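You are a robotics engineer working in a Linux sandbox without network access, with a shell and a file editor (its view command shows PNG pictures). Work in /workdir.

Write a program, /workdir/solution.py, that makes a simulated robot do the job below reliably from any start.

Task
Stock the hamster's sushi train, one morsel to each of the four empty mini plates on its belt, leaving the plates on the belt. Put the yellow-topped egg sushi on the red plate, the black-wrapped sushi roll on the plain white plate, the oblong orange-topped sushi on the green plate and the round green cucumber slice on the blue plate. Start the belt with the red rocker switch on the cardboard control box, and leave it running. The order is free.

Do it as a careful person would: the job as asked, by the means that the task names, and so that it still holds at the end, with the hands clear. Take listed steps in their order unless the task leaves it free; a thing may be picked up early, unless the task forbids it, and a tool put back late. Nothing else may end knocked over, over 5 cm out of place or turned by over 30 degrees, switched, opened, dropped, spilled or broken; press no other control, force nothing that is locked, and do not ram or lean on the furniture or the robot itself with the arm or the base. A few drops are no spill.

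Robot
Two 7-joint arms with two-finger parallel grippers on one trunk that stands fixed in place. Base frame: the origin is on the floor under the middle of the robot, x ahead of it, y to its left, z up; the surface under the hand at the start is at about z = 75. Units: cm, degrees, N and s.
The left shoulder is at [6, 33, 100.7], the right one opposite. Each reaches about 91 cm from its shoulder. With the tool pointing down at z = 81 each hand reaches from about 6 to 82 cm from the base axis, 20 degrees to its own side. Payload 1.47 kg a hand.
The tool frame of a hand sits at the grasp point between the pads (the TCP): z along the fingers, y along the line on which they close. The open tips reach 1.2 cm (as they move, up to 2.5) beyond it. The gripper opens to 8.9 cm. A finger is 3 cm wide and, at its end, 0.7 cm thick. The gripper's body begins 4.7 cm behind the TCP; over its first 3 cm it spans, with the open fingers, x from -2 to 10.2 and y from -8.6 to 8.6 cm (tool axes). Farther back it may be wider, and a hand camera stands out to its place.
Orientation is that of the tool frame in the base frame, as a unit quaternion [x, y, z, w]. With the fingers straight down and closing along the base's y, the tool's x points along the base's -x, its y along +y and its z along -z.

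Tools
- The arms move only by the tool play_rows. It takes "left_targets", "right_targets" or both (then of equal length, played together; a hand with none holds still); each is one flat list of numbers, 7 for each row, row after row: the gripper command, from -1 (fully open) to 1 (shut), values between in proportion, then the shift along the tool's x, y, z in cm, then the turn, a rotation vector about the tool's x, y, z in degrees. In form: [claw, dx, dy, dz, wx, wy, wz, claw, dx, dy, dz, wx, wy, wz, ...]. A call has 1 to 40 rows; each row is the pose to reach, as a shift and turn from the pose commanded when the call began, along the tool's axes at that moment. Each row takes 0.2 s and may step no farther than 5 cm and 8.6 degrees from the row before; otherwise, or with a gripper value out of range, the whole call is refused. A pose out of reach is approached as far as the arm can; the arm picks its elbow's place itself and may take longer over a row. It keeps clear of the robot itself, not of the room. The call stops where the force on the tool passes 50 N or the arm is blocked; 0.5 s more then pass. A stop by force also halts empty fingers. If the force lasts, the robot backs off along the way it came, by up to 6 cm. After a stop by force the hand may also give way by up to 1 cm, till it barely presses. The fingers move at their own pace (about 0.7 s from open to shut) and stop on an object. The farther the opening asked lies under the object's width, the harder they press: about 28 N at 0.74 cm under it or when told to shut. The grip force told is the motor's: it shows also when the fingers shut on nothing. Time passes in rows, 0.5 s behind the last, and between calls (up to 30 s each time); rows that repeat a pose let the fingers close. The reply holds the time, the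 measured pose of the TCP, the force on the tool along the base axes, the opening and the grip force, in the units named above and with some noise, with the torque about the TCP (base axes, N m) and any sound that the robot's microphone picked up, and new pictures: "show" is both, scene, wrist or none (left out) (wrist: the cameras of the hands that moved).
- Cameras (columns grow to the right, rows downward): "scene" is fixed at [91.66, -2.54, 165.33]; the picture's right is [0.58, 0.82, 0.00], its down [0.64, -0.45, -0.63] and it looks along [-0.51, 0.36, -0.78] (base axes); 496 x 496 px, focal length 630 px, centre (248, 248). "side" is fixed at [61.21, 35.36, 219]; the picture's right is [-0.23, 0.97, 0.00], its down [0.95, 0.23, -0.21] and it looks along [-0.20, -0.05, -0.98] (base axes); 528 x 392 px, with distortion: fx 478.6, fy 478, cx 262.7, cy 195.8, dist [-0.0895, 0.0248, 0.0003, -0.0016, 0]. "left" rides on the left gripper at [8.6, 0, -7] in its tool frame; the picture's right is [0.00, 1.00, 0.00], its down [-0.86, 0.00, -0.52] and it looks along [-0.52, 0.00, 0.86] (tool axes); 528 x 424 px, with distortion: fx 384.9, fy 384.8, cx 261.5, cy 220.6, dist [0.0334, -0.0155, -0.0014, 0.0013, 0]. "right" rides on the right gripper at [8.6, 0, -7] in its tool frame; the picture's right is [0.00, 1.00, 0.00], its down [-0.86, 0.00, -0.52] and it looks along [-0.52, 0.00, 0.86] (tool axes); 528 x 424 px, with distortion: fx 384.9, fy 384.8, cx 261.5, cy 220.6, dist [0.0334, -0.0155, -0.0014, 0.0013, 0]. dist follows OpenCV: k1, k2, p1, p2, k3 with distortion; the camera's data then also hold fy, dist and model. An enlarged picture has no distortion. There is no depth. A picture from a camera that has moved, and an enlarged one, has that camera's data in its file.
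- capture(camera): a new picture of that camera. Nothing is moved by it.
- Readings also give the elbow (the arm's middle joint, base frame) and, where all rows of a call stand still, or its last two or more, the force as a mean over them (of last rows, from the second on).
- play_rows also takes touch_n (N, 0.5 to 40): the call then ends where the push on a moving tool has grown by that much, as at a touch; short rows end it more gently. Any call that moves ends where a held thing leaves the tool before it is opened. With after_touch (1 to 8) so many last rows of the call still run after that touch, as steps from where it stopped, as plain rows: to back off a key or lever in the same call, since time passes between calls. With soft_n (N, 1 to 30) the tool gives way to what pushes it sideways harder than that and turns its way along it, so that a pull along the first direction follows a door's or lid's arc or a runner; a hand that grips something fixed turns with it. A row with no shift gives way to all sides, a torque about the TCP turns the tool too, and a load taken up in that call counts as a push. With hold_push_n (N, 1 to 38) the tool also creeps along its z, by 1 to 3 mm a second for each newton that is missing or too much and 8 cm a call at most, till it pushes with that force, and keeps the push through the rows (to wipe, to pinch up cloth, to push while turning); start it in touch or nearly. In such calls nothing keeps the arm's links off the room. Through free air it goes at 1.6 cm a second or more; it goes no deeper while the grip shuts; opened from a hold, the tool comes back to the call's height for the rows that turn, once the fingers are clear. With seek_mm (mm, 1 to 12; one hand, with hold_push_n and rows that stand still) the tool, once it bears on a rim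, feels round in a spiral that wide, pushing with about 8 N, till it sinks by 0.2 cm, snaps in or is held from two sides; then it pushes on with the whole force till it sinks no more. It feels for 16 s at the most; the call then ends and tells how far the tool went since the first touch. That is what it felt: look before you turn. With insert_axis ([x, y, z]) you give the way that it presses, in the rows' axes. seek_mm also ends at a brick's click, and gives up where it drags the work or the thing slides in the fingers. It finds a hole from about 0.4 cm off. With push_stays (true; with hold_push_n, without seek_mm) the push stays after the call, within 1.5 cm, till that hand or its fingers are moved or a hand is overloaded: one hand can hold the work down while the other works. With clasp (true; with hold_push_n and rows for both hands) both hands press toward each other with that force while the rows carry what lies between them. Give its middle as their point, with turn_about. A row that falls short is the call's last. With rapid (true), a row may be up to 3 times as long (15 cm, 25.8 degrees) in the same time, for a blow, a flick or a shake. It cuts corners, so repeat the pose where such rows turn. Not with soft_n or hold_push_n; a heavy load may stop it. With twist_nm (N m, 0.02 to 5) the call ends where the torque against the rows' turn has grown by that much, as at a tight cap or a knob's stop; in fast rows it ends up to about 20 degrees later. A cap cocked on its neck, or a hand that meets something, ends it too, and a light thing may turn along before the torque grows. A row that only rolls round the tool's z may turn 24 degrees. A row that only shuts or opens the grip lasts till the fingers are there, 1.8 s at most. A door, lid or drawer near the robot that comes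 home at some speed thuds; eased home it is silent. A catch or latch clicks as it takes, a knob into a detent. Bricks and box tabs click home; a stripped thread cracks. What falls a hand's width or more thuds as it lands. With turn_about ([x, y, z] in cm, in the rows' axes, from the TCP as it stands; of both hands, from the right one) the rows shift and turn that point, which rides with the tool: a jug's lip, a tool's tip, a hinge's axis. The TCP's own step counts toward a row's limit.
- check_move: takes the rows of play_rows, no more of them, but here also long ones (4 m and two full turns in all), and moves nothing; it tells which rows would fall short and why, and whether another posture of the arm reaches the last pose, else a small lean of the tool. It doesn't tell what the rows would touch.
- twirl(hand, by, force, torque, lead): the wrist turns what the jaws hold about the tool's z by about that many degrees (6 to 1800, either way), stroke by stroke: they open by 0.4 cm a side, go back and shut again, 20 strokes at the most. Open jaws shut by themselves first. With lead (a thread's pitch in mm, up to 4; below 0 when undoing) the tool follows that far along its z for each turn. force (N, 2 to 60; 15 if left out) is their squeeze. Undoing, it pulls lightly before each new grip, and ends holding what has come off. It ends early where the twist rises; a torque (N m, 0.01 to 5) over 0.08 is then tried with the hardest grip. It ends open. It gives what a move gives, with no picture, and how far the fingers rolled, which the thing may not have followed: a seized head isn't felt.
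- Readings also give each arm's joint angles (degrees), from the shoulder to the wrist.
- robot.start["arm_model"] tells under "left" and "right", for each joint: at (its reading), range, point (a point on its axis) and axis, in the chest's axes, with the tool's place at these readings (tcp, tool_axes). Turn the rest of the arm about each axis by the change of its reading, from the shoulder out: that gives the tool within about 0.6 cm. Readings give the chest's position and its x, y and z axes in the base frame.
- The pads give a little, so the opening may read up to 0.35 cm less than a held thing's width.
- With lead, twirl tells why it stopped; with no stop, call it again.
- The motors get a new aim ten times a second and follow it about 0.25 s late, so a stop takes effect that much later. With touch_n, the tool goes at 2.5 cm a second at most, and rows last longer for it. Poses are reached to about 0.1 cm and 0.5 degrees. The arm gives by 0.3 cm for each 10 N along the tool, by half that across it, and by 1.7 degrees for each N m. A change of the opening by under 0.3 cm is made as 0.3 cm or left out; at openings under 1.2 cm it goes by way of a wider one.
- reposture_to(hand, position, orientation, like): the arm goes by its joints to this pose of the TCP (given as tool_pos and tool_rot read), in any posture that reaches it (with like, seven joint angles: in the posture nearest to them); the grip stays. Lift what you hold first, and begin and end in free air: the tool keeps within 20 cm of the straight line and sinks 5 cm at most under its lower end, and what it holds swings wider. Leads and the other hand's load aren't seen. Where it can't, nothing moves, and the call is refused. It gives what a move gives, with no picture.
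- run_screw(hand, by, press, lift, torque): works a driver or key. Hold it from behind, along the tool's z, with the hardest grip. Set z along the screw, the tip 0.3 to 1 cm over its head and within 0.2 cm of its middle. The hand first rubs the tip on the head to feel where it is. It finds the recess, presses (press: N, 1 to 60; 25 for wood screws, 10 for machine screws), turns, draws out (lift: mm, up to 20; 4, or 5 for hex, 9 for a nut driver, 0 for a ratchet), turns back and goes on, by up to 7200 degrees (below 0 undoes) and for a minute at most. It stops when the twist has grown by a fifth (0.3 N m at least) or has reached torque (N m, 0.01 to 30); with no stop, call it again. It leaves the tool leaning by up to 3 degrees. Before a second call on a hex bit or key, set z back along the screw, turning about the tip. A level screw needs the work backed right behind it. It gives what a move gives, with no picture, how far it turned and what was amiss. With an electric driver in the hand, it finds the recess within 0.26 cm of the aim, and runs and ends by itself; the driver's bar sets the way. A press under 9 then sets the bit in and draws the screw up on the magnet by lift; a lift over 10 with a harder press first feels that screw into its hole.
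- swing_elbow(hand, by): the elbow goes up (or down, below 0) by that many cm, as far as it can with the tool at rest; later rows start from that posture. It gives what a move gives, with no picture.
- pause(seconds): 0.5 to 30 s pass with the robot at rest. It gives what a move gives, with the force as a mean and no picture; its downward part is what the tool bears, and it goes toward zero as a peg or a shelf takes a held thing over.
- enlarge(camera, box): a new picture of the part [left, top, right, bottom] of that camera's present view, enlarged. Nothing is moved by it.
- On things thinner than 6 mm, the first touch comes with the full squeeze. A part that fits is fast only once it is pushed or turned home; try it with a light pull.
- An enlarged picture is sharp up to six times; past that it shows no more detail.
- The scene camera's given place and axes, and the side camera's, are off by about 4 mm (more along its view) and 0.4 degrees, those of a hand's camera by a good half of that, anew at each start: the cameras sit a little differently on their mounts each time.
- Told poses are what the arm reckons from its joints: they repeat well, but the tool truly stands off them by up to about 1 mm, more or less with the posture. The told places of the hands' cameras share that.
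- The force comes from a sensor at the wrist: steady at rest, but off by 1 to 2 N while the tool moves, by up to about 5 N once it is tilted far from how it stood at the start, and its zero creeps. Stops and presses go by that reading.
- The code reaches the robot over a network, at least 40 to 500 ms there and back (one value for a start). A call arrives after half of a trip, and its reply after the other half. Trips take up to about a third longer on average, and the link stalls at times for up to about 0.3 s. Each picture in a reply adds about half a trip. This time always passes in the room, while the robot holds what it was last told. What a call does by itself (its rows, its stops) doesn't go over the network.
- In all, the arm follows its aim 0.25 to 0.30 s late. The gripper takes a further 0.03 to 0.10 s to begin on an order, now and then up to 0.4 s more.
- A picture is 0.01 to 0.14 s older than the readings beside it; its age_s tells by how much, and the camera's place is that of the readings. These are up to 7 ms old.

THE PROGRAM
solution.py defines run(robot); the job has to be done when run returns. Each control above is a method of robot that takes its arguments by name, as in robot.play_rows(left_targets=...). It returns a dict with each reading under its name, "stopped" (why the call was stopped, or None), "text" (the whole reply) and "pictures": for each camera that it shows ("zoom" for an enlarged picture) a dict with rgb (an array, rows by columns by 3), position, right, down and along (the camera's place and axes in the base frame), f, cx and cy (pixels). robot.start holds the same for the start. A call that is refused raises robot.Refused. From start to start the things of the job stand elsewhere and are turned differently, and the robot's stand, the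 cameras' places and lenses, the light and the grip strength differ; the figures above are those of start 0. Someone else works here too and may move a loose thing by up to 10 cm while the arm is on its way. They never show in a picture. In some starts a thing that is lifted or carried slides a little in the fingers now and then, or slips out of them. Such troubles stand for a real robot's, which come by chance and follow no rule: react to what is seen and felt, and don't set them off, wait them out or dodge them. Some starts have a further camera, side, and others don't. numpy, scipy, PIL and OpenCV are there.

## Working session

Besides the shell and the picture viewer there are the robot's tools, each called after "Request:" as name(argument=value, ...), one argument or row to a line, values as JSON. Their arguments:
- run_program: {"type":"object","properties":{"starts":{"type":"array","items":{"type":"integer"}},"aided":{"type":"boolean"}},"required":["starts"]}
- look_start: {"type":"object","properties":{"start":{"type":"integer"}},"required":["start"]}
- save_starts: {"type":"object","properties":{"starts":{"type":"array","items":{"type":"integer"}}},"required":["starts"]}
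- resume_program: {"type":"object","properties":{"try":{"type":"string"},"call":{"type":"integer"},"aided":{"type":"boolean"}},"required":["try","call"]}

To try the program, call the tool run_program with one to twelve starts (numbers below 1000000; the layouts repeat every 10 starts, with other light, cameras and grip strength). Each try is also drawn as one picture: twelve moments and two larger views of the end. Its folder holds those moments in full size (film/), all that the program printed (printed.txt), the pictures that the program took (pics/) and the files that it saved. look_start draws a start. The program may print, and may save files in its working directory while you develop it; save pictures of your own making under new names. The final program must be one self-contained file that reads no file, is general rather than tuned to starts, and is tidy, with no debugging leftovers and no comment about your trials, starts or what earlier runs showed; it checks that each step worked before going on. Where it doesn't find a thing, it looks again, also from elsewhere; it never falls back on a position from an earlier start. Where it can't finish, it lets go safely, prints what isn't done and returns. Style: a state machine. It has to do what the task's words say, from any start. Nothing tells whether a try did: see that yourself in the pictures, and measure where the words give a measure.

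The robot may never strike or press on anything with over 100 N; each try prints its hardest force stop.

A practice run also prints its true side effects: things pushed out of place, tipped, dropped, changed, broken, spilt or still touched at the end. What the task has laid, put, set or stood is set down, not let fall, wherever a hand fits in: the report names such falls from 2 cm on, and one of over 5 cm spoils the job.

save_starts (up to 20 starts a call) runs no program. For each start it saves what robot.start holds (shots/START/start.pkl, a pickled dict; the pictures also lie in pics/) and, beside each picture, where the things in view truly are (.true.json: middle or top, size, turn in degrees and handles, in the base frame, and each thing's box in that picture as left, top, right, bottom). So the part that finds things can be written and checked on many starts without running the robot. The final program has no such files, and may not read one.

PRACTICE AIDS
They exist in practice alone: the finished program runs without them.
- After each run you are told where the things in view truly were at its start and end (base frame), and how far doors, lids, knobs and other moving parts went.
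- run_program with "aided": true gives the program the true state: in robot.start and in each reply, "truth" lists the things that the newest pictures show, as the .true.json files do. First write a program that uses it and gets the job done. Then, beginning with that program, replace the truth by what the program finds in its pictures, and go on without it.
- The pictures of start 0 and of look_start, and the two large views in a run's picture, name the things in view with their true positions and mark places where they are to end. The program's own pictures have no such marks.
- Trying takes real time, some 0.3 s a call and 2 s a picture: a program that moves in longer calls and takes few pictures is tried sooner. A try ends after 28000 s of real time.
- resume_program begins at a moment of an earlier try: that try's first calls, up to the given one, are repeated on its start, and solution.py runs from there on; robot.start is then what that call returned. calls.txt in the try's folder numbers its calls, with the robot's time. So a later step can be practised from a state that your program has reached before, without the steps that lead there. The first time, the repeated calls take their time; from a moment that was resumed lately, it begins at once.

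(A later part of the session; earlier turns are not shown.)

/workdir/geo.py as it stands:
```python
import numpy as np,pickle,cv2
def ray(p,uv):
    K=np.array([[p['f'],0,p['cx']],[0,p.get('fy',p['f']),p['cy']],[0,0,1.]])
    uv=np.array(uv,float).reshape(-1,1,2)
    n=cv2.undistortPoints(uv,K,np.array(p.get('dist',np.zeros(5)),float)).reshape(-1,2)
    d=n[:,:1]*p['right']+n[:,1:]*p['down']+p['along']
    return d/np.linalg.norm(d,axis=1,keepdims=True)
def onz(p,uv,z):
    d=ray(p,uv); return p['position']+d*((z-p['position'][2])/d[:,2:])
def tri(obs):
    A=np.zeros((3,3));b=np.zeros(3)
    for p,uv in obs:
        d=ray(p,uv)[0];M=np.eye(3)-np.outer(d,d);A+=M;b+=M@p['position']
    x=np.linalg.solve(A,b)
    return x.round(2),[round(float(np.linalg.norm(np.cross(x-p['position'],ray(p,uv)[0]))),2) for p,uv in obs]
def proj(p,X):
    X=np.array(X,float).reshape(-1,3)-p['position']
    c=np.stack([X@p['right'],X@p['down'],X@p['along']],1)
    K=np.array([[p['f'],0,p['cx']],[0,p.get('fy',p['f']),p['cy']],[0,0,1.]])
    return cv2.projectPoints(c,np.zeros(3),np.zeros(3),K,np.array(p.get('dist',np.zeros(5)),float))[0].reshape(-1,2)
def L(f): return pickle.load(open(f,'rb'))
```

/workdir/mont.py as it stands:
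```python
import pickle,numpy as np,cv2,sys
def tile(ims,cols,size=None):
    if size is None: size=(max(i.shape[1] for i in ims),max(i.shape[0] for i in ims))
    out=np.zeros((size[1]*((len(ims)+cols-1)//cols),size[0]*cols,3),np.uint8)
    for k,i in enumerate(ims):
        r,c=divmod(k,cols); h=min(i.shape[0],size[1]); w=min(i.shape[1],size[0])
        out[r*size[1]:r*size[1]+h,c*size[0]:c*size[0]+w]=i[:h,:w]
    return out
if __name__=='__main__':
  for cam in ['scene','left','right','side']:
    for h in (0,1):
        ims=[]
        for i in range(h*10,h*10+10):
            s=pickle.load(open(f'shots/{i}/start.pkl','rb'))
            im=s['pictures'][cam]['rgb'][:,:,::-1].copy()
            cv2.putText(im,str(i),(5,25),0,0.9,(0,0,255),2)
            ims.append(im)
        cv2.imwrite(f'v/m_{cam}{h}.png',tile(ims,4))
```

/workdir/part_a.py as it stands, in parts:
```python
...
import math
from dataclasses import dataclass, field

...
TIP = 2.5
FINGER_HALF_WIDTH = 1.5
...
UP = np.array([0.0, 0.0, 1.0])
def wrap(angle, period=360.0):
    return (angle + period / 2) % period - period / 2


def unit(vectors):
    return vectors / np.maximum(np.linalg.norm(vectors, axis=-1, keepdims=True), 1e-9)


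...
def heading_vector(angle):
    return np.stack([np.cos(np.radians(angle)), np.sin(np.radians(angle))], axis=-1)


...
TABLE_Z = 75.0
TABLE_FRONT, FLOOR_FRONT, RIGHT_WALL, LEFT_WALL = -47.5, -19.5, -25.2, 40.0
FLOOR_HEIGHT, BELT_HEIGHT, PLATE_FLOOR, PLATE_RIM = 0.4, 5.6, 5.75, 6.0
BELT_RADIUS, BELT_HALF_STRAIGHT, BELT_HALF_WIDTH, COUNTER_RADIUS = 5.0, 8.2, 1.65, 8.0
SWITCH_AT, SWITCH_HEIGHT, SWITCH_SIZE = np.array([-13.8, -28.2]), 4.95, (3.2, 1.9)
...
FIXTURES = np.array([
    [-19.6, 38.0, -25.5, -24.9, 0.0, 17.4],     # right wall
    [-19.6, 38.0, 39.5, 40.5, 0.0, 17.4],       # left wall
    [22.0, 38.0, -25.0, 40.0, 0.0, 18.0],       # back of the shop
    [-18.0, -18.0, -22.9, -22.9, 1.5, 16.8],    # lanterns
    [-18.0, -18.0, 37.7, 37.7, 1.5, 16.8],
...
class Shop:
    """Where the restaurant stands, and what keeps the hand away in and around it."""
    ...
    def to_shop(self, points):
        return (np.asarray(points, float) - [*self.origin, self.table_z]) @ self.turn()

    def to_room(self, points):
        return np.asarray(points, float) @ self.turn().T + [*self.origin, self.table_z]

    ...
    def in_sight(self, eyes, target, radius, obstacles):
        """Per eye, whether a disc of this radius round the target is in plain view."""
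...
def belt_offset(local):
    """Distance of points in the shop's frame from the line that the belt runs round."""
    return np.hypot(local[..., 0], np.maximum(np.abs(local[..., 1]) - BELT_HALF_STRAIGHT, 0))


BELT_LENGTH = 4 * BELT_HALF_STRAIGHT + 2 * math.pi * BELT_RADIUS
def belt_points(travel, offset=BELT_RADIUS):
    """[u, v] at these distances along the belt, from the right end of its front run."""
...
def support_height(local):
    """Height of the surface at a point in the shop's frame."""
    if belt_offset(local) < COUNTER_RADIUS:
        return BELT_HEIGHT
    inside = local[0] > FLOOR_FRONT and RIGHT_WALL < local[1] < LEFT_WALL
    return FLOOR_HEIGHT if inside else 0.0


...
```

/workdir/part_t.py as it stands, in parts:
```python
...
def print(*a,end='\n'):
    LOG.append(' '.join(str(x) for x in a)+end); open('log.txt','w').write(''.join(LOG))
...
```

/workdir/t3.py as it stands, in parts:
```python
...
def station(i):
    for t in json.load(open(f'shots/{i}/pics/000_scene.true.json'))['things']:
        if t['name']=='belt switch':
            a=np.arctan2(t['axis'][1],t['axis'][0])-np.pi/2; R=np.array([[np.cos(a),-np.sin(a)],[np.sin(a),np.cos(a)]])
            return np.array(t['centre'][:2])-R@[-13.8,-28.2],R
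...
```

```bash
cd /workdir
cat > st.py <<'E'
from geo import *
import glob,json,collections
def allpics():
    for i in range(20):
        s=L(f'shots/{i}/start.pkl')
        for c,p in s['pictures'].items():
            p=dict(p); p['truth']=json.load(open(f'shots/{i}/pics/000_{c}.true.json'))['things']; yield f'{i}_{c}',p
    for f in sorted(glob.glob('runs/007*/*.pkl')): yield f[14:-4],L(f)
if __name__=='__main__':
    M=collections.defaultdict(list); D=collections.defaultdict(set)
    for n,p in allpics():
        if 'dist' in p: D[n.split('_')[-1]].add((p['model'],round(p['f']),round(p['dist'][0],2),p['rgb'].shape[:2]))
        rgb=p['rgb'].astype('f4')/255; v=rgb.max(2); s=1-rgb.min(2)/np.maximum(v,1e-3)
        m=(s<0.25)&(v>0.55*np.percentile(v,99))
        w=np.median(rgb[m],0) if m.mean()>0.02 else np.ones(3)
        hsv=cv2.cvtColor((rgb/w).astype('f4'),cv2.COLOR_RGB2HSV)
        kind=n.split('_')[-1]
        if kind in('lift','plate','placed','end','switched'): 
            if kind!='plate': continue
        M['white',''].append([*(w/w.mean()*100),])
        for t in p['truth'] or []:
            if t['name'] in('egg mini sushi','carrot mini sushi','cucumber slice','red mini plate','blue mini plate','green mini plate','white mini plate','belt switch'):
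                if kind=='plate' and 'plate' not in t['name']: continue
                r={'e':.25,'c':.25,'r':1.0,'b':1.2,'g':1.2,'w':1.3}[t['name'][0]] if t['name']!='belt switch' else .5
                if t['name'][:2]=='cu': r=.7
                a=np.linspace(0,6.28,12); X=np.c_[t['centre'][0]+r*np.cos(a),t['centre'][1]+r*np.sin(a),0*a+(t['foot_top_z'][1] if 'foot_top_z' in t else 80)]
                uv=proj(p,X).round().astype(int)
                if uv.min()<0 or (uv>=rgb.shape[1::-1]).any(): continue
                c=np.median((rgb/w)[uv[:,1],uv[:,0]],0); h=cv2.cvtColor(c[None,None].astype('f4'),cv2.COLOR_RGB2HSV)[0,0]
                M[t['name'],'fixed' if kind in('scene','side') else 'hand'].append([(h[0]+60)%360-60,h[1]*100,h[2]*100])
    for k in sorted(M): print(k,len(M[k]),*np.percentile(M[k],[3,15,50,85,97],axis=0).T.round().astype(int))
    for k in D: print(k,sorted(D[k])[:3],sorted(D[k])[-3:])
E
python3 st.py
```

```text
('belt switch', 'fixed') 46 [ 1  2  4  6 33] [53 75 84 95 97] [35 59 82 89 93]
('belt switch', 'hand') 26 [ 1  3  4 32 34] [46 77 90 95 96] [ 36  40  84  99 122]
('blue mini plate', 'fixed') 46 [211 214 218 224 252] [18 35 49 59 65] [60 65 74 80 89]
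('blue mini plate', 'hand') 42 [ 18  35 215 219 233] [11 25 56 62 66] [ 5  8 74 84 88]
('carrot mini sushi', 'fixed') 46 [14 19 23 25 27] [ 2 17 74 85 88] [ 52  77  93 100 103]
('carrot mini sushi', 'hand') 34 [17 20 24 26 27] [46 67 85 90 95] [ 51  92 102 107 110]
('cucumber slice', 'fixed') 46 [ 46  75  82 129 166] [ 2  3 19 26 31] [ 74  87  97 104 128]
('cucumber slice', 'hand') 37 [34 36 79 84 98] [ 4 14 26 36 56] [ 16  75  96 105 121]
('egg mini sushi', 'fixed') 46 [34 43 46 49 53] [ 4 14 57 68 73] [ 71  79  93 102 106]
('egg mini sushi', 'hand') 35 [36 43 46 48 50] [ 9 56 70 76 81] [ 58  75  98 103 108]
('green mini plate', 'fixed') 46 [ 68  87 101 106 110] [27 34 42 46 48] [51 53 59 66 70]
('green mini plate', 'hand') 37 [ 34  76 102 114 117] [33 38 42 48 55] [10 52 61 68 84]
('red mini plate', 'fixed') 46 [ 1  2  4  7 19] [38 59 74 85 95] [ 71  85  94 101 104]
('red mini plate', 'hand') 41 [ 1  2  6 36 37] [37 56 79 92 96] [  9  44  93 101 105]
('white', '') 171 [ 99 100 103 106 108] [ 99 100 101 102 102] [ 91  93  96  99 101]
('white mini plate', 'fixed') 46 [24 32 37 41 45] [ 6  7  9 11 14] [ 80  96 103 108 111]
('white mini plate', 'hand') 45 [ 32  36  44 101 180] [ 1  1  8 23 56] [  6  82 102 107 110]
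right [('radial', 385, np.float64(0.03), (424, 528))] [('radial', 385, np.float64(0.03), (424, 528))]
left [('radial', 385, np.float64(0.03), (424, 528))] [('radial', 385, np.float64(0.03), (424, 528))]
side [('radial', 347, np.float64(-0.09), (392, 528)), ('radial', 367, np.float64(-0.09), (392, 528)), ('radial', 388, np.float64(-0.09), (392, 528))] [('radial', 460, np.float64(-0.09), (392, 528)), ('radial', 479, np.float64(-0.09), (392, 528)), ('radial', 481, np.float64(-0.09), (392, 528))]
belt [('radial', 385, np.float64(0.03), (424, 528))] [('radial', 385, np.float64(0.03), (424, 528))]
table [('radial', 385, np.float64(0.03), (424, 528))] [('radial', 385, np.float64(0.03), (424, 528))]
switch [('radial', 385, np.float64(0.03), (424, 528))] [('radial', 385, np.float64(0.03), (424, 528))]
switched [('radial', 385, np.float64(0.03), (424, 528))] [('radial', 385, np.float64(0.03), (424, 528))]
```

```bash
cd /workdir; cat > part_v.py <<'E'


# ----------------------------------------------------------------------------- pictures

def ramp(values, zero, one):
    return np.clip((values - zero) / (one - zero), 0, 1)


def disc_kernel(diameter):
    return cv2.getStructuringElement(cv2.MORPH_ELLIPSE, (int(diameter) | 1,) * 2)


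class View:
    """A picture and its camera, which may sit off its told place by [right, down]."""

    def __init__(self, picture, offset=(0.0, 0.0)):
        self.rgb = picture["rgb"]
        self.axes = np.array([picture[name] for name in ("right", "down", "along")], float)
        self.eye = picture["position"] + np.asarray(offset) @ self.axes[:2]
        self.focal = np.array([picture["f"], picture.get("fy", picture["f"])])
        self.middle = np.array([picture["cx"], picture["cy"]])
        self.distortion = picture.get("dist", np.zeros(5))
        self.size = np.array(self.rgb.shape[1::-1])

    def pixels(self, points):
        """Where points show; those far out of view are put well off the picture."""
        local = (points - self.eye) @ self.axes.T
        x, y = np.moveaxis(local[..., :2] / np.maximum(local[..., 2:], 1e-3), -1, 0)
        k1, k2, p1, p2, k3 = self.distortion
        r2 = np.minimum(x * x + y * y, 1.5)
        radial = 1 + r2 * (k1 + r2 * (k2 + r2 * k3))
        bent = np.stack([x * radial + 2 * p1 * x * y + p2 * (r2 + 2 * x * x),
                         y * radial + 2 * p2 * x * y + p1 * (r2 + 2 * y * y)], axis=-1)
        return np.where(r2[..., None] < 1.5, bent * self.focal + self.middle, -9999.0)

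    def shows(self, point):
        pixel = self.pixels(point)
        return bool((pixel > 2).all() and (pixel < self.size - 2).all())

    def scale(self, point):
        """Pixels to a cm at this point."""
        return self.focal[0] / max((point - self.eye) @ self.axes[2], 1.0)

    def slide(self, point, shift):
        """The point at the same height that shows this many pixels farther on."""
        pixel, moved = self.pixels(point) + shift, np.array(point, float)
        for _ in range(4):
            slope = (self.pixels(moved + 0.01 * np.eye(3)[:2]) - self.pixels(moved)) / 0.01
            moved[:2] += np.linalg.lstsq(slope.T, pixel - self.pixels(moved), rcond=None)[0]
        return moved

    def sample(self, image, points):
        """The image's values at a grid of points; 0 where they are out of view."""
        return cv2.remap(image.astype(np.float32), self.pixels(points).astype(np.float32), None,
                         cv2.INTER_LINEAR)

    @cached_property
    def colours(self):
        """Hue, saturation and brightness, with the picture's own white as white."""
        rgb = cv2.GaussianBlur(self.rgb.astype(np.float32), (0, 0), 0.6) + 1
        value = rgb.max(axis=2)
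        brightest = np.percentile(value, 99)
        pale = (rgb.min(axis=2) > 0.76 * value) & (value > 0.55 * brightest)
        white = np.median(rgb[pale], axis=0) if pale.mean() > 0.02 else np.full(3, brightest)
        return cv2.split(cv2.cvtColor((rgb / white).astype(np.float32), cv2.COLOR_RGB2HSV))

    def likeness(self, colour, point):
        """Per pixel, from 0 to 1, how well it fits a colour of the things round this point."""
        hue, saturation, value = self.colours
        if colour == "black":
            window = np.ones((int(2.2 * self.scale(point)) | 1,) * 2, np.uint8)
            around = cv2.morphologyEx(value, cv2.MORPH_CLOSE, window)
            return np.maximum(ramp(value / around, 0.6, 0.3), ramp(value, 0.12, 0.07))
        if colour == "table":
            return ramp(saturation, 0.3, 0.2) * ramp(value, 0.2, 0.35)
        if colour == "white":
            return ramp(saturation, 0.36, 0.22) * ramp(value, 0.45, 0.75)
        if colour == "china":
            smooth = cv2.morphologyEx(value * ramp(saturation, 0.36, 0.24), cv2.MORPH_OPEN,
                                      disc_kernel(1.5 * self.scale(point)))
            return ramp(smooth / max(smooth.max(), 0.3), 0.55, 0.85)
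        low, high, saturated = HUES[colour]
        off_hue = np.abs(wrap(hue - (low + high) / 2)) - (high - low) / 2
        return (ramp(off_hue, 2.5, -1.5) * ramp(saturation, 0.6 * saturated, saturated)
                * ramp(value, 0.04, 0.1))


# Colour: [hue from, hue to, the saturation from which it counts in full].
HUES = {"red": (-25, 13, 0.55), "orange": (9, 29, 0.68), "yellow": (41, 62, 0.48),
        "pale green": (62, 150, 0.17), "green": (70, 150, 0.28), "blue": (195, 250, 0.3)}


def outline_kernel(corners, blur):
    """Weights that compare the inside of the corners' hull (pixels round 0) with its outside."""
    half = int(np.abs(corners).max() + 3 * blur + 1)
    hull = cv2.convexHull(corners.astype(np.float32))[:, 0]
    normals = unit((np.roll(hull, -1, axis=0) - hull) @ [[0, -1], [1, 0]]).astype(np.float32)
    grid = np.mgrid[-half:half + 1, -half:half + 1][::-1].transpose(1, 2, 0).astype(np.float32)
    depth = (np.sum(hull * normals, axis=1) - grid @ normals.T).min(axis=2) / blur
    weights = depth * np.exp(-depth ** 2 / 2)
    inside, outside = np.maximum(weights, 0), np.maximum(-weights, 0)
    return inside / inside.sum() - outside / outside.sum()


def match_outline(view, image, point, corners, reach, blur):
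    """Score and pixel shift of the best place near the point for a body with these corners."""
    grain = min(1.0, 2.2 / (blur * view.scale(point)))
    centre = view.pixels(point)
    kernel = outline_kernel((view.pixels(point + corners) - centre) * grain,
                            max(blur * view.scale(point) * grain, 0.8))
    span = int(reach * view.scale(point) * grain) + 1
    half = span + len(kernel) // 2
    warp = np.column_stack([grain * np.eye(2), half - grain * centre])
    patch = cv2.warpAffine(image.astype(np.float32), warp, (2 * half + 1,) * 2)
    scores = cv2.matchTemplate(patch, kernel.astype(np.float32), cv2.TM_CCORR)
    scores[disc_kernel(2 * span) == 0] = -1
    best = scores.max()
    peaks, _ = ndimage.label(scores >= best - 0.04)
    peak = (peaks == peaks.flat[scores.argmax()]) * (scores - best + 0.041)
    return float(best), (np.array(ndimage.center_of_mass(peak))[::-1] - span) / grain


# ---------------------------------------------------------------------- morsels and plates

def cylinder(radius, bottom, top):
    rim = radius * heading_vector(np.arange(0, 360, 15))
    return np.array([[x, y, z] for x, y in rim for z in (bottom, top)])


def slab(length, width, bottom, top, rounding=0.25):
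    corners = cylinder(rounding, bottom, top)
    return corners + np.sign(corners.round(6)) * [length / 2 - rounding, width / 2 - rounding, 0]


def tipped(corners, axis, middle, rest):
    """The corners after a quarter turn about the body's middle, which then lies this high."""
    return Rotation.from_euler(axis, 90, degrees=True).apply(corners - middle * UP) + rest * UP


@dataclass(eq=False)
class Posture:
    """One way for a thing to lie: its coloured part, and its size between the fingers."""
    corners: np.ndarray
    period: int = 0         # turn after which it looks the same; 0 if it is round
    width: float = 0.0
    height: float = 0.0
    upright: bool = True


@dataclass
class Sighting:
    point: np.ndarray       # under the thing's middle, on what it rests on
    yaw: float
    posture: Posture
    score: float


@dataclass(eq=False)
class Thing:
    name: str
    colour: str
    radius: float
    postures: list

    def fit(self, view, near, reach):
        """The best match for the thing within reach of a point on the surface that bears it."""
        image = view.likeness(self.colour, near)
        image = cv2.GaussianBlur(image.astype(np.float32), (0, 0), 0.03 * view.scale(near))

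        def best_of(posture, yaws, point, reach, blur):
            turns = Rotation.from_euler("z", np.reshape(yaws, (-1, 1)), degrees=True).as_matrix()
            matches = [match_outline(view, image, point, posture.corners @ turn.T, reach, blur)
                       for turn in turns]
            best = int(np.argmax([score for score, _ in matches]))
            return Sighting(view.slide(point, matches[best][1]), yaws[best], posture, matches[best][0])

        fits = []
        for posture in self.postures:
            rough = best_of(posture, range(0, posture.period or 1, 15), near, reach, 0.2)
            yaws = rough.yaw + np.arange(-10, 11, 2.5) if posture.period else [0]
            fits.append(best_of(posture, yaws, rough.point, 0.4, 0.09))
        return max(fits, key=lambda fit: fit.score + 0.1 * fit.posture.upright)


def plate(name, colour, radius):
    return Thing(name, colour, radius, [Posture(cylinder(radius, 0.1, PLATE_RIM - PLATE_FLOOR))])


def nigiri(name, colour, underside):
    topping = slab(2.08, 1.1, underside, 1.08)
    return Thing(name, colour, 1.15, [Posture(topping, 180, 1.1, 1.1),
                                     Posture(tipped(topping, "x", 0.55, 0.55), 360, 2.1, 1.1, False)])


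ROLL = cylinder(0.7, 0, 1.1)
MENU = {
    nigiri("egg sushi", "yellow", 0.7): plate("red plate", "red", 1.33),
    Thing("sushi roll", "black", 0.7, [Posture(ROLL, 0, 1.4, 1.1),
                                       Posture(tipped(ROLL, "y", 0.55, 0.7), 180, 1.4, 1.4, False)]):
        plate("white plate", "china", 1.7),
    nigiri("orange-topped sushi", "orange", 0.8): plate("green plate", "green", 1.5),
    Thing("cucumber slice", "pale green", 0.95, [Posture(cylinder(0.94, 0, 0.5), 0, 1.88, 0.5)]):
        plate("blue plate", "blue", 1.5),
}
SWITCH = Thing("belt switch", "red", 1.9, [Posture(slab(*SWITCH_SIZE, -0.5, 0.1, 0.1), 180)])


def camera_offset(view, position, rotation, opening):
    """How far [right, down] a hand's camera sits off its told place, by the fingertips; or None."""
    tip = position + rotation.apply([FINGER_HALF_WIDTH, 0, TIP])
    darkness = -np.log(np.clip(view.colours[2], 0.06, 0.3))
    shifts = []
    for side in (-1, 1):
        finger = [[x, side * (opening / 2 + y), z - TIP]
                  for x in (0, -2 * FINGER_HALF_WIDTH) for y in (0, 0.7) for z in (TIP, 1.4)]
        shifts.append(match_outline(view, darkness, tip, rotation.apply(finger), 0.9, 0.07))
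    return shifts
E
sed -i 's/^from dataclasses import dataclass, field/from dataclasses import dataclass\nfrom functools import cached_property/' part_a.py
cat > lib.py <<'E'
import pickle,glob,json,time
exec(open('/workdir/part_a.py').read()+open('/workdir/part_v.py').read())
np.set_printoptions(suppress=True,precision=2,linewidth=200)
def L(f): return pickle.load(open(f,'rb'))
TN=dict(zip(['egg mini sushi','mini sushi roll','carrot mini sushi','cucumber slice','red mini plate','white mini plate','green mini plate','blue mini plate'],[*MENU,*MENU.values()]))
SN=dict(egg='egg mini sushi',roll='mini sushi roll',carrot='carrot mini sushi',cucumber='cucumber slice')
def draw(v,fit,col=(255,0,255)):
    im=v.rgb[:,:,::-1].copy(); c=v.pixels(fit.point+Rotation.from_euler('z',fit.yaw,degrees=True).apply(fit.posture.corners))
    cv2.polylines(im,[cv2.convexHull(c.round().astype('i4'))],True,col,1); return im
E
cat > t4.py <<'E'
from lib import *
for m,name in SN.items():
  for kind in('look','near','placed'):
    out=[];t0=time.time()
    for f in sorted(glob.glob(f'runs/007*/*_{m}_{kind}.pkl')):
        p=L(f); T={t['name']:t for t in p['truth']}
        if name not in T: continue
        t=T[name]; v=View(p); P=np.array([*t['centre'][:2],75 if kind!='placed' else 75+PLATE_FLOOR])
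        if not v.shows(P): continue
        s=TN[name].fit(v,P+[.5,.4,0],2); e=(s.point-P)
        r=v.axes[0]; fw=np.cross(UP,r)
        out.append('%s:%.2f%s(%.2f %.2f %s)'%(f[14:16],s.score,'' if s.posture.upright else 'T',e@r,e@fw,'%.0f'%wrap(s.yaw-t['yaw'],180) if s.posture.period else ''))
    print(m,kind,*out,'%.1fs'%(time.time()-t0))
E
python3 t4.py
```

```text
egg look 11:0.92(0.18 -0.01 -2) 13:0.91(-0.16 0.07 -2) 14:0.91(-0.06 0.09 -3) 15:0.78(-0.17 0.34 -3) 17:0.92(-0.14 0.29 -2) 18:0.89(-0.01 -0.07 -2) 0.7s
egg near 11:0.94(0.18 0.06 -2) 13:0.89(-0.15 0.12 -2) 14:0.80(-0.03 0.09 -3) 15:0.72(-0.12 0.45 -3) 17:0.88(-0.15 0.29 -2) 18:0.79(-0.06 -0.08 -2) 0.6s
egg placed 11:0.94(0.32 0.08 -2) 13:0.90(0.05 0.13 -1) 14:0.16(0.10 -0.36 -90) 15:0.78(-0.04 -0.17 -2) 17:0.89(-0.12 0.22 0) 18:0.83(0.07 -0.02 -2) 0.6s
roll look 11:0.21(0.22 0.10 ) 13:0.22(-0.15 0.13 ) 14:0.53(-0.05 0.13 ) 15:0.31(-0.04 0.20 ) 17:0.44(-0.14 0.27 ) 18:0.43(0.06 0.05 ) 0.4s
roll near 11:0.33(0.35 0.03 ) 13:0.57T(-2.67 -0.22 -40) 14:0.56(-0.04 0.19 ) 15:0.64T(2.46 -0.30 -72) 17:0.52(-0.14 0.29 ) 18:0.51(0.06 0.07 ) 0.4s
roll placed 11:0.29(-2.03 1.00 ) 13:0.23(1.61 -0.55 ) 14:0.39(0.14 0.57 ) 15:0.30(-0.45 0.21 ) 17:0.33(-0.20 0.36 ) 18:0.38(-0.01 0.01 ) 0.4s
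carrot look 11:0.91(0.21 0.12 -1) 13:0.87(-0.38 0.22 -4) 14:0.88(-0.08 0.12 -2) 15:0.91(-0.15 0.05 -2) 17:0.91(-0.12 0.34 -2) 18:0.85(0.05 0.14 -2) 0.5s
carrot near 11:0.93(0.20 0.16 -1) 13:0.89(-0.38 0.21 -4) 14:0.91(-0.06 0.14 -2) 15:0.92(-0.16 0.12 -2) 17:0.93(-0.12 0.35 -2) 18:0.88(0.04 0.12 -2) 0.5s
carrot placed 11:0.86(0.28 0.08 -2) 14:0.80(0.12 -0.14 -2) 15:0.89(-0.13 0.25 -2) 17:0.85(-0.04 0.31 -2) 18:0.85(0.01 0.04 -2) 0.5s
cucumber look 11:0.93(0.12 -0.04 ) 14:0.94(-0.07 0.01 ) 15:0.94(-0.16 0.04 ) 17:0.93(-0.14 0.37 ) 18:0.91(-0.14 0.04 ) 0.2s
cucumber near 11:0.94(0.14 0.02 ) 14:0.94(-0.04 0.04 ) 15:0.93(-0.16 0.04 ) 17:0.94(-0.12 0.40 ) 18:0.93(-0.11 0.03 ) 0.2s
cucumber placed 11:0.92(0.28 0.03 ) 14:0.75(-0.06 -0.03 ) 15:0.94(-0.09 0.20 ) 17:0.71(-0.10 0.13 ) 18:0.92(0.06 -0.13 ) 0.2s
```

```bash
cd /workdir; cat > t5.py <<'E'
from lib import *
from mont import tile
ims=[]
for kind in('look','near','placed'):
    a=[];b=[]
    for f in sorted(glob.glob(f'runs/007*/*_roll_{kind}.pkl')):
        p=L(f); T={t['name']:t for t in p['truth']}; t=T['mini sushi roll']; v=View(p); P=np.array(t['centre'])
        c=v.pixels(P); r=int(1.8*v.scale(P)); cut=lambda im:cv2.resize(cv2.getRectSubPix(im,(2*r,2*r),tuple(c)),(220,220),interpolation=cv2.INTER_AREA)
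        a.append(cut(v.rgb[:,:,::-1].copy())); b.append(cut(cv2.cvtColor((v.likeness('black',P)*255).astype('u1'),cv2.COLOR_GRAY2BGR)))
    ims+=a+b
cv2.imwrite('v/a.png',tile(ims,6))
E
python3 t5.py
```

```text
(no output)
```

View /workdir/v/a.png

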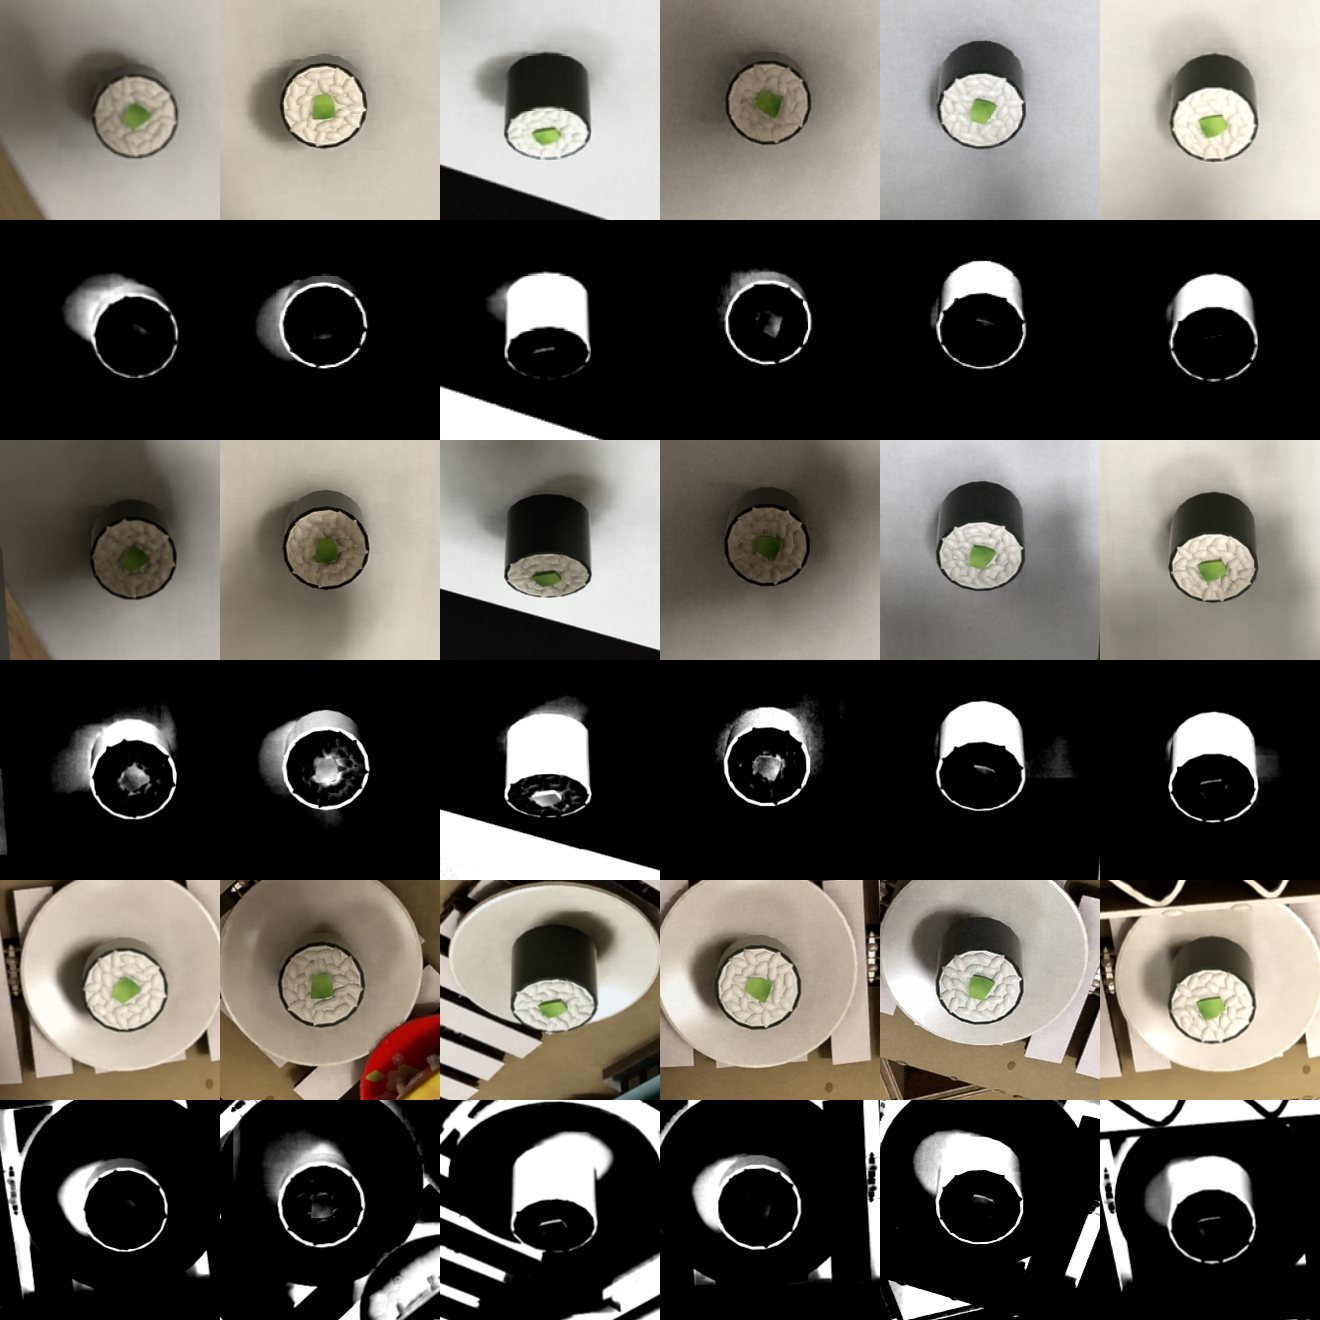

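```bash
cd /workdir; python3 - <<'E'
s=open('part_v.py').read()
i=s.index('@dataclass(eq=False)\nclass Posture'); 
s=s[:i]+'''@dataclass(eq=False)
class Posture:
    """One way for a thing to lie: the part that is looked for, and its size to the fingers."""
    colour: str
    corners: np.ndarray
    period: int = 0         # turn after which it looks the same; 0 if it is round
    width: float = 0.0
    height: float = 0.0
    upright: bool = True
    wrapping: np.ndarray = None


@dataclass
class Sighting:
    point: np.ndarray       # under the thing's middle, on what bears it
    yaw: float
    posture: Posture
    score: float


@dataclass(eq=False)
class Thing:
    name: str
    colour: str
    radius: float
    postures: list

    def fit(self, view, near, reach):
        """The thing, if it shows within reach of a point on the surface that bears it."""
        fits = [fit_posture(view, posture, near, reach) for posture in self.postures]
        best = max(fits, key=lambda fit: fit.score + 0.15 * fit.posture.upright)
        return best if best.score > SURE else None


SURE = 0.5


def fit_posture(view, posture, near, reach):
    image = cv2.GaussianBlur(view.likeness(posture.colour, near).astype(np.float32), (0, 0),
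                             0.03 * view.scale(near))
    size = np.ptp(posture.corners[:, 0])

    def best_of(yaws, point, reach, blur):
        turns = Rotation.from_euler("z", np.reshape(yaws, (-1, 1)), degrees=True).as_matrix()
        matches = [match_outline(view, image, point, posture.corners @ turn.T, reach, blur)
                   for turn in turns]
        best = int(np.argmax([score for score, _ in matches]))
        return Sighting(view.slide(point, matches[best][1]), yaws[best], posture, matches[best][0])

    rough = best_of(range(0, posture.period or 1, 15), near, reach, min(0.2, size / 4))
    fit = best_of(rough.yaw + np.arange(-10, 11, 2.5) if posture.period else [0], rough.point, 0.4, 0.08)
    if posture.wrapping is not None:
        dark, _ = match_outline(view, view.likeness("black", near), fit.point, posture.wrapping, 0.15, 0.06)
        fit.score = min(fit.score, 0.3 + 2 * dark)
    return fit


def plate(name, colour, radius):
    return Thing(name, colour, radius, [Posture(colour, cylinder(radius, 0.15, PLATE_RIM - PLATE_FLOOR))])


def nigiri(name, colour, underside):
    topping = slab(2.08, 1.1, underside, 1.08)
    return Thing(name, colour, 1.15, [Posture(colour, topping, 180, 1.1, 1.1),
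                                     Posture(colour, tipped(topping, "x", 0.55, 0.55), 360, 2.1, 1.1, False)])


def maki(name):
    wrapping = cylinder(0.7, 0, 1.1)
    return Thing(name, "black", 0.7, [Posture("green", cylinder(0.21, 1.08, 1.12), 0, 1.4, 1.1, True, wrapping),
                                     Posture("black", tipped(wrapping, "y", 0.55, 0.7), 180, 1.4, 1.4, False)])


def cucumber(name):
    return Thing(name, "pale green", 0.95, [Posture("pale green", cylinder(0.94, 0, 0.5), 0, 1.88, 0.5)])


MENU = {nigiri("egg sushi", "yellow", 0.7): plate("red plate", "red", 1.33),
        maki("sushi roll"): plate("white plate", "china", 1.7),
        nigiri("orange-topped sushi", "orange", 0.8): plate("green plate", "green", 1.5),
        cucumber("cucumber slice"): plate("blue plate", "blue", 1.5)}
SWITCH = Thing("belt switch", "red", 1.9, [Posture("red", slab(*SWITCH_SIZE, -0.5, 0.1, 0.1), 180)])


def camera_offset(view, position, rotation, opening):
    """How far [right, down] a hand's camera sits off its told place, by the fingertips; or None."""
    tip = position + rotation.apply([FINGER_HALF_WIDTH, 0, TIP])
    darkness = -np.log(np.clip(view.colours[2], 0.08, 0.3))
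    shifts = []
    for side in (-1, 1):
        finger = [[x, side * (opening / 2 + y), z - TIP]
                  for x in (0, -2 * FINGER_HALF_WIDTH) for y in (0, 0.7) for z in (TIP, 1.4)]
        shifts.append(match_outline(view, darkness, tip, rotation.apply(finger), 0.9, 0.07))
    return [(round(s,2),(-d/view.scale(tip)).round(2)) for s,d in shifts]


# ------------------------------------------------------------------ searching whole pictures

def level_grid(xs, ys, z):
    return np.stack(np.broadcast_arrays(xs[:, None], ys[None, :], z), axis=-1)


def spot_blobs(view, thing, shop, height, on_table):
    """(score, point) of the patches of a morsel's colour and size on a level of the shop."""
    grain = 0.2
    local = level_grid(np.arange(TABLE_FRONT - 2, 22, grain), np.arange(-75, 55, grain), height)
    points = shop.to_room(local)
    middles = points + 0.7 * thing.postures[0].height * UP
    shown = view.sample(np.ones(view.size[::-1]), middles) > 0.9
    if not shown.any():
        return []
    colour = view.sample(view.likeness(thing.colour, points[shown].mean(axis=0)), middles)
    clutter = np.maximum(colour, 1 - view.sample(view.likeness("table", None), middles)) if on_table else colour
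    core = disc_kernel(1.6 / grain).astype(np.float32)
    ring = (disc_kernel(4.6 / grain) - np.pad(disc_kernel(3.0 / grain), 4)).astype(np.float32)
    scores = (cv2.filter2D(colour, -1, core / core.sum())
              * (1 - cv2.filter2D(clutter * shown, -1, ring / ring.sum())) ** 2)
    peaks = (scores > 0.06) & (scores == ndimage.maximum_filter(scores, 15))
    peaks, _ = ndimage.label(peaks)
    obstacles, found = shop.obstacles()[:len(FIXTURES)], []
    for where in ndimage.find_objects(peaks):
        index = tuple((part.start + part.stop) // 2 for part in where)
        if (abs(support_height(local[index]) - height) < 0.5 and (local[index][0] < FLOOR_FRONT or not on_table)
                and shop.in_sight(view.eye, middles[index], 0, obstacles)[0]):
            found.append((float(scores[index]), points[index]))
    return found


def belt_likeness(view, point):
    """White that is no wider than the belt."""
    scale = view.scale(point)
    white = cv2.morphologyEx(view.likeness("white", point), cv2.MORPH_CLOSE, disc_kernel(0.7 * scale))
    return cv2.morphologyEx(white, cv2.MORPH_TOPHAT, disc_kernel(5.5 * scale))


def spot_shop(views):
    """The likeliest place of the restaurant, by the oval of its belt and its red switch; or None."""
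    grain = 0.5
    points = level_grid(np.arange(0, 130, grain), np.arange(-120, 120, grain), TABLE_Z + BELT_HEIGHT)

    def mosaic(colour):
        maps = [view.sample(view.likeness(colour, None), points) for view in views]
        if colour == "white":
            maps = [cv2.morphologyEx(image, cv2.MORPH_TOPHAT, disc_kernel(6 / grain)) for image in maps]
        return np.max(maps, axis=0)

    white = mosaic("white")
    red = cv2.dilate(cv2.blur(mosaic("red"), (3, 3)), disc_kernel(5 / grain))
    around = level_grid(*[np.arange(-18, 18.1, grain)] * 2, TABLE_Z)
    best, shop = 0.2, None
    for heading in range(-177, 181, 3):
        trial = Shop(np.zeros(2), heading)
        across = np.abs(belt_offset(trial.to_shop(around)) - BELT_RADIUS)
        belt, flanks = across < BELT_HALF_WIDTH, np.abs(across - BELT_HALF_WIDTH - 1.1) < 0.9
        scores = cv2.filter2D(white, -1, belt / belt.sum() - flanks / flanks.sum(), borderType=cv2.BORDER_CONSTANT)
        scores *= 1 + ndimage.shift(red, -trial.to_room([*SWITCH_AT, 0])[:2] / grain, order=0)
        scores *= trial.to_shop(points)[..., 0] > -TABLE_FRONT
        if scores.max() > best:
            best = scores.max()
            shop = Shop(points[np.unravel_index(scores.argmax(), scores.shape)][:2], heading)
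    spot_shop.best=best
    return shop


def fit_shop(view, rough):
    """The restaurant's place by the edges of its belt in a close view from above; or None."""
    middle = rough.to_room([0, 0, BELT_HEIGHT])
    white = cv2.morphologyEx(view.likeness("white", middle), cv2.MORPH_CLOSE,
                             disc_kernel(0.6 * view.scale(middle)))
    travel = np.linspace(0, BELT_LENGTH, 300)
    values = np.array([*rough.origin, rough.heading, rough.table_z])
    for blur in (0.7, 0.2):
        image = cv2.GaussianBlur(white, (0, 0), blur * view.scale(middle))
        lines = np.array([belt_points(travel, BELT_RADIUS + side * (BELT_HALF_WIDTH + beyond * blur))
                          for beyond in (-1.3, 1.3) for side in (-1, 1)])
        lines = np.dstack([lines, np.full(lines.shape[:2], BELT_HEIGHT)])

        def misfit(trial):
            seen = view.sample(image, Shop(trial[:2], *trial[2:]).to_room(lines))
            return seen[2:].mean() - seen[:2].mean()

        simplex = values + np.vstack([np.zeros(4), blur * np.diag([1, 1, 4, 2])])
        result = optimize.minimize(misfit, values, method="Nelder-Mead",
                                   options={"initial_simplex": simplex, "xatol": 0.01})
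        values = result.x
    fit_shop.best=-result.fun
    return Shop(values[:2], *values[2:]) if -result.fun > 0.3 else None


def find_plate(view, thing, shop):
    """The plate anywhere on the belt, or None."""
    travel = np.arange(0, BELT_LENGTH, 0.3)
    line = shop.to_room(np.column_stack([belt_points(travel), np.full(len(travel), PLATE_FLOOR)]))
    patch = np.vstack([cylinder(share * thing.radius, 0, 0.2) for share in (0.4, 0.8)])
    cover = view.sample(view.likeness(thing.colour, line.mean(axis=0)), line[:, None] + patch).mean(axis=1)
    return thing.fit(view, line[cover.argmax()], 1.2)
'''
a=s.index('def belt_likeness'); b=s.index('def spot_shop'); s=s[:a]+s[b:]
open('part_v.py','w').write(s)
E
cat >> lib.py <<'E'
from t3 import station
def trueshop(i):
    o,R=station(i%10); return Shop(o,float(np.degrees(np.arctan2(R[1,0],R[0,0]))))
E
sed -i "s/s=TN\[name\].fit(v,P+\[.5,.4,0\],2); e=/s=max([fit_posture(v,q,P+[.5,.4,0],2) for q in TN[name].postures],key=lambda f:f.score+.15*f.posture.upright); e=/" t4.py
python3 t4.py | grep roll
cat > t6.py <<'E'
from lib import *
for i in range(20):
    s=L(f'shots/{i}/start.pkl'); T=trueshop(i); out=[]
    for cams in (['scene'],['side'],['left','right'],['scene','side']):
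        t0=time.time(); sh=spot_shop([View(s['pictures'][c]) for c in cams])
        out.append('%s %.2f %s'%(cams[0][:2],spot_shop.best,'none' if sh is None else (np.r_[sh.origin-T.origin,wrap(sh.heading-T.heading)]).round(1)))
    print(i,*out,'%.1fs'%(time.time()-t0),sep=' | ')
for i in (11,13,14,15,17,18):
    p=L(f'runs/007_start{i}/02_belt.pkl'); v=View(p); T=trueshop(i); sh=spot_shop([v]); f=fit_shop(v,sh); TT={t['name']:t for t in p['truth']}
    print(i,'%.2f %.2f'%(spot_shop.best,fit_shop.best),np.r_[f.origin-T.origin,wrap(f.heading-T.heading),f.table_z],end=' ')
    f.table_z=75
    for n in list(TN)[4:]:
        r=find_plate(v,TN[n],f); print(n[:3],r and ('%.2f'%r.score,(r.point[:2]-TT[n]['centre'][:2])),end=' ')
    print()
E
python3 t6.py
```

```text
roll look 11:0.79(0.41 0.01 ) 13:0.85(-0.10 0.15 ) 14:0.87(-0.06 0.09 ) 15:0.85(-0.01 0.21 ) 17:0.86(-0.12 0.30 ) 18:0.86(0.05 0.03 ) 0.5s
roll near 11:0.81(0.38 0.04 ) 13:0.83(-0.06 0.17 ) 14:0.88(-0.05 0.08 ) 15:0.81(-0.02 0.24 ) 17:0.87(-0.14 0.30 ) 18:0.88(0.04 0.05 ) 0.6s
roll placed 11:0.68(0.24 0.11 ) 13:0.84(-0.13 0.16 ) 14:0.88(0.05 0.20 ) 15:0.82(-0.18 0.13 ) 17:0.85(-0.15 0.34 ) 18:0.86(0.02 -0.03 ) 0.5s
0 | sc 1.02 [-1.   0.5  3. ] | si 1.38 [0.5 0.  0. ] | le 0.98 [-0.5  0.   0. ] | sc 1.26 [ 0.  0. -3.] | 1.3s
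1 | sc 1.00 [-0.1 -0.2  0. ] | si 1.00 [-0.1 -0.2  0. ] | le 0.55 [-0.1 -0.7  6. ] | sc 1.20 [-0.1 -0.2  0. ] | 1.1s
2 | sc 1.21 [-1.   1.5  3. ] | si 0.71 [0.  0.5 0. ] | le 0.64 [-0.5 -0.5  0. ] | sc 1.18 [-0.5  1.   0. ] | 1.0s
3 | sc 0.74 [-1.5 -0.5  3. ] | si 1.16 [0. 0. 0.] | le 0.96 [-0.5  0.   3. ] | sc 1.15 [-0.5  0.   0. ] | 1.2s
4 | sc 1.18 [ 0.5 -0.5  3. ] | si 1.30 [0.5 0.  0. ] | le 0.31 [-39.   -8.5  72. ] | sc 1.44 [0.5 0.  0. ] | 1.2s
5 | sc 1.04 [0. 0. 3.] | si 1.06 [ 0.5 -0.5  0. ] | le 0.56 [-0.5 -0.5  3. ] | sc 1.41 [ 0.5 -0.5  0. ] | 1.1s
6 | sc 1.03 [-1.  -0.5  3. ] | si 1.32 [-0.5  0.   0. ] | le 0.92 [-1.  0.  0.] | sc 1.34 [-0.5  0.   0. ] | 1.2s
7 | sc 1.01 [0. 0. 0.] | si 1.12 [0. 0. 0.] | le 0.94 [-0.5  0.   0. ] | sc 1.31 [0. 0. 0.] | 1.2s
8 | sc 0.81 [-0.1 -0.2  0. ] | si 0.82 [0.9 0.3 0. ] | le 0.62 [ 0.9 -1.2  3. ] | sc 0.93 [0.4 0.3 0. ] | 1.3s
9 | sc 1.22 [0. 0. 0.] | si 1.24 [0. 0. 0.] | le 0.54 [-0.5  0.   0. ] | sc 1.42 [0. 0. 0.] | 1.5s
10 | sc 1.15 [0. 0. 0.] | si 1.20 [-0.5  0.   0. ] | le 1.02 [-0.5  0.   0. ] | sc 1.33 [-0.5  0.   0. ] | 1.3s
11 | sc 0.96 [ 0.4 -0.7  0. ] | si 0.84 [-0.1  0.3  0. ] | le 0.62 [ 0.4 -0.7  6. ] | sc 1.12 [-0.1 -0.2  0. ] | 1.3s
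12 | sc 1.01 [ 0.  -0.5  3. ] | si 0.76 [0.5 0.  0. ] | le 1.00 [-0.5 -0.5  0. ] | sc 1.12 [0. 0. 3.] | 1.2s
13 | sc 0.61 [0. 0. 0.] | si 1.11 [0.  0.5 0. ] | le 0.70 [-0.5 -0.5  0. ] | sc 1.36 [0.  0.5 0. ] | 1.0s
14 | sc 1.32 [-1.  0.  0.] | si 0.91 [0. 0. 0.] | le 0.30 [-38.  -3.  69.] | sc 1.20 [-0.5  0.   3. ] | 1.1s
15 | sc 0.99 [-0.5 -0.5  3. ] | si 1.15 [0. 0. 0.] | le 0.67 [-0.5  0.5  0. ] | sc 1.35 [0. 0. 0.] | 1.1s
16 | sc 0.86 [-1.  0.  3.] | si 1.11 [0. 0. 0.] | le 1.06 [-0.5  0.   0. ] | sc 1.26 [-0.5  0.   0. ] | 1.1s
17 | sc 1.25 [ 0. -1.  0.] | si 1.09 [ 0.  -0.5 -6. ] | le 0.76 [-0.5  0.   0. ] | sc 1.41 [ 0.  -0.5  0. ] | 1.1s
18 | sc 0.89 [0.4 1.3 0. ] | si 1.25 [-0.1  0.3  0. ] | le 0.30 [ 10.4 -46.7  24. ] | sc 1.28 [0.4 0.3 0. ] | 1.1s
19 | sc 0.89 [0. 0. 0.] | si 1.18 [ 0.  -1.5  0. ] | le 0.22 [ -3.5 -38.5 -51. ] | sc 1.43 [ 0. -1.  0.] | 1.0s
11 0.56 0.50 [ 0.6 -0.6  0.1 76.2] red ('0.70', array([ 0.2, -0. ])) whi ('0.58', array([ 0.2, -0.1])) gre ('0.61', array([ 0.2, -0.1])) blu ('0.66', array([ 0.1, -0. ])) 
13 0.50 0.50 [ 0.1  0.  -0.2 75.7] red ('0.69', array([0.3, 0.1])) whi ('0.73', array([0.3, 0.1])) gre ('0.64', array([0.3, 0.1])) blu ('0.74', array([0.2, 0.2])) 
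14 0.50 0.49 [-0.2 -0.4  0.2 76.3] red ('0.61', array([-0.1,  0.1])) whi ('0.54', array([-0.,  0.])) gre ('0.61', array([-0. ,  0.1])) blu ('0.65', array([-0. ,  0.1])) 
15 0.54 0.48 [ 0.1 -0.2  0.2 76.1] red ('0.62', array([0.3, 0.4])) whi ('0.66', array([0.3, 0.2])) gre ('0.72', array([0.3, 0.2])) blu ('0.71', array([0.3, 0.5])) 
17 0.45 0.42 [ 0.1 -0.4  0.  76.6] red ('0.56', array([0.3, 0.2])) whi ('0.57', array([0.3, 0.2])) gre ('0.55', array([0.3, 0.2])) blu ('0.53', array([0.3, 0.1])) 
18 0.54 0.52 [ 0.3 -0.4  0.2 76.5] red ('0.62', array([ 0., -0.])) whi ('0.55', array([-0., -0.])) gre ('0.54', array([-0. ,  0.1])) blu ('0.62', array([0.1, 0.1])) 
```

```bash
cd /workdir; cat > t7.py <<'E'
from lib import *
ims=[]
for i in (14,17):
    p=L(f'runs/007_start{i}/02_belt.pkl'); v=View(p); T=trueshop(i)
    G=level_grid(np.arange(10,-10,-.04),np.arange(17,-17,-.04),BELT_HEIGHT); X=T.to_room(G)
    a=v.sample(v.rgb[:,:,::-1],X).astype('u1')
    mid=T.to_room([0,0,BELT_HEIGHT]); w=cv2.morphologyEx(v.likeness("white", mid), cv2.MORPH_CLOSE,disc_kernel(0.6 * v.scale(mid)))
    b=cv2.cvtColor((v.sample(w,X)*255).astype('u1'),cv2.COLOR_GRAY2BGR)
    e=np.abs(np.abs(belt_offset(G)-5)-1.65)<0.025
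    a[e]=(255,0,255); b[e]=(255,0,255); ims.append(np.hstack([a,b]))
cv2.imwrite('v/a.png',np.vstack(ims))
E
python3 t7.py
```

```text
(no output)
```

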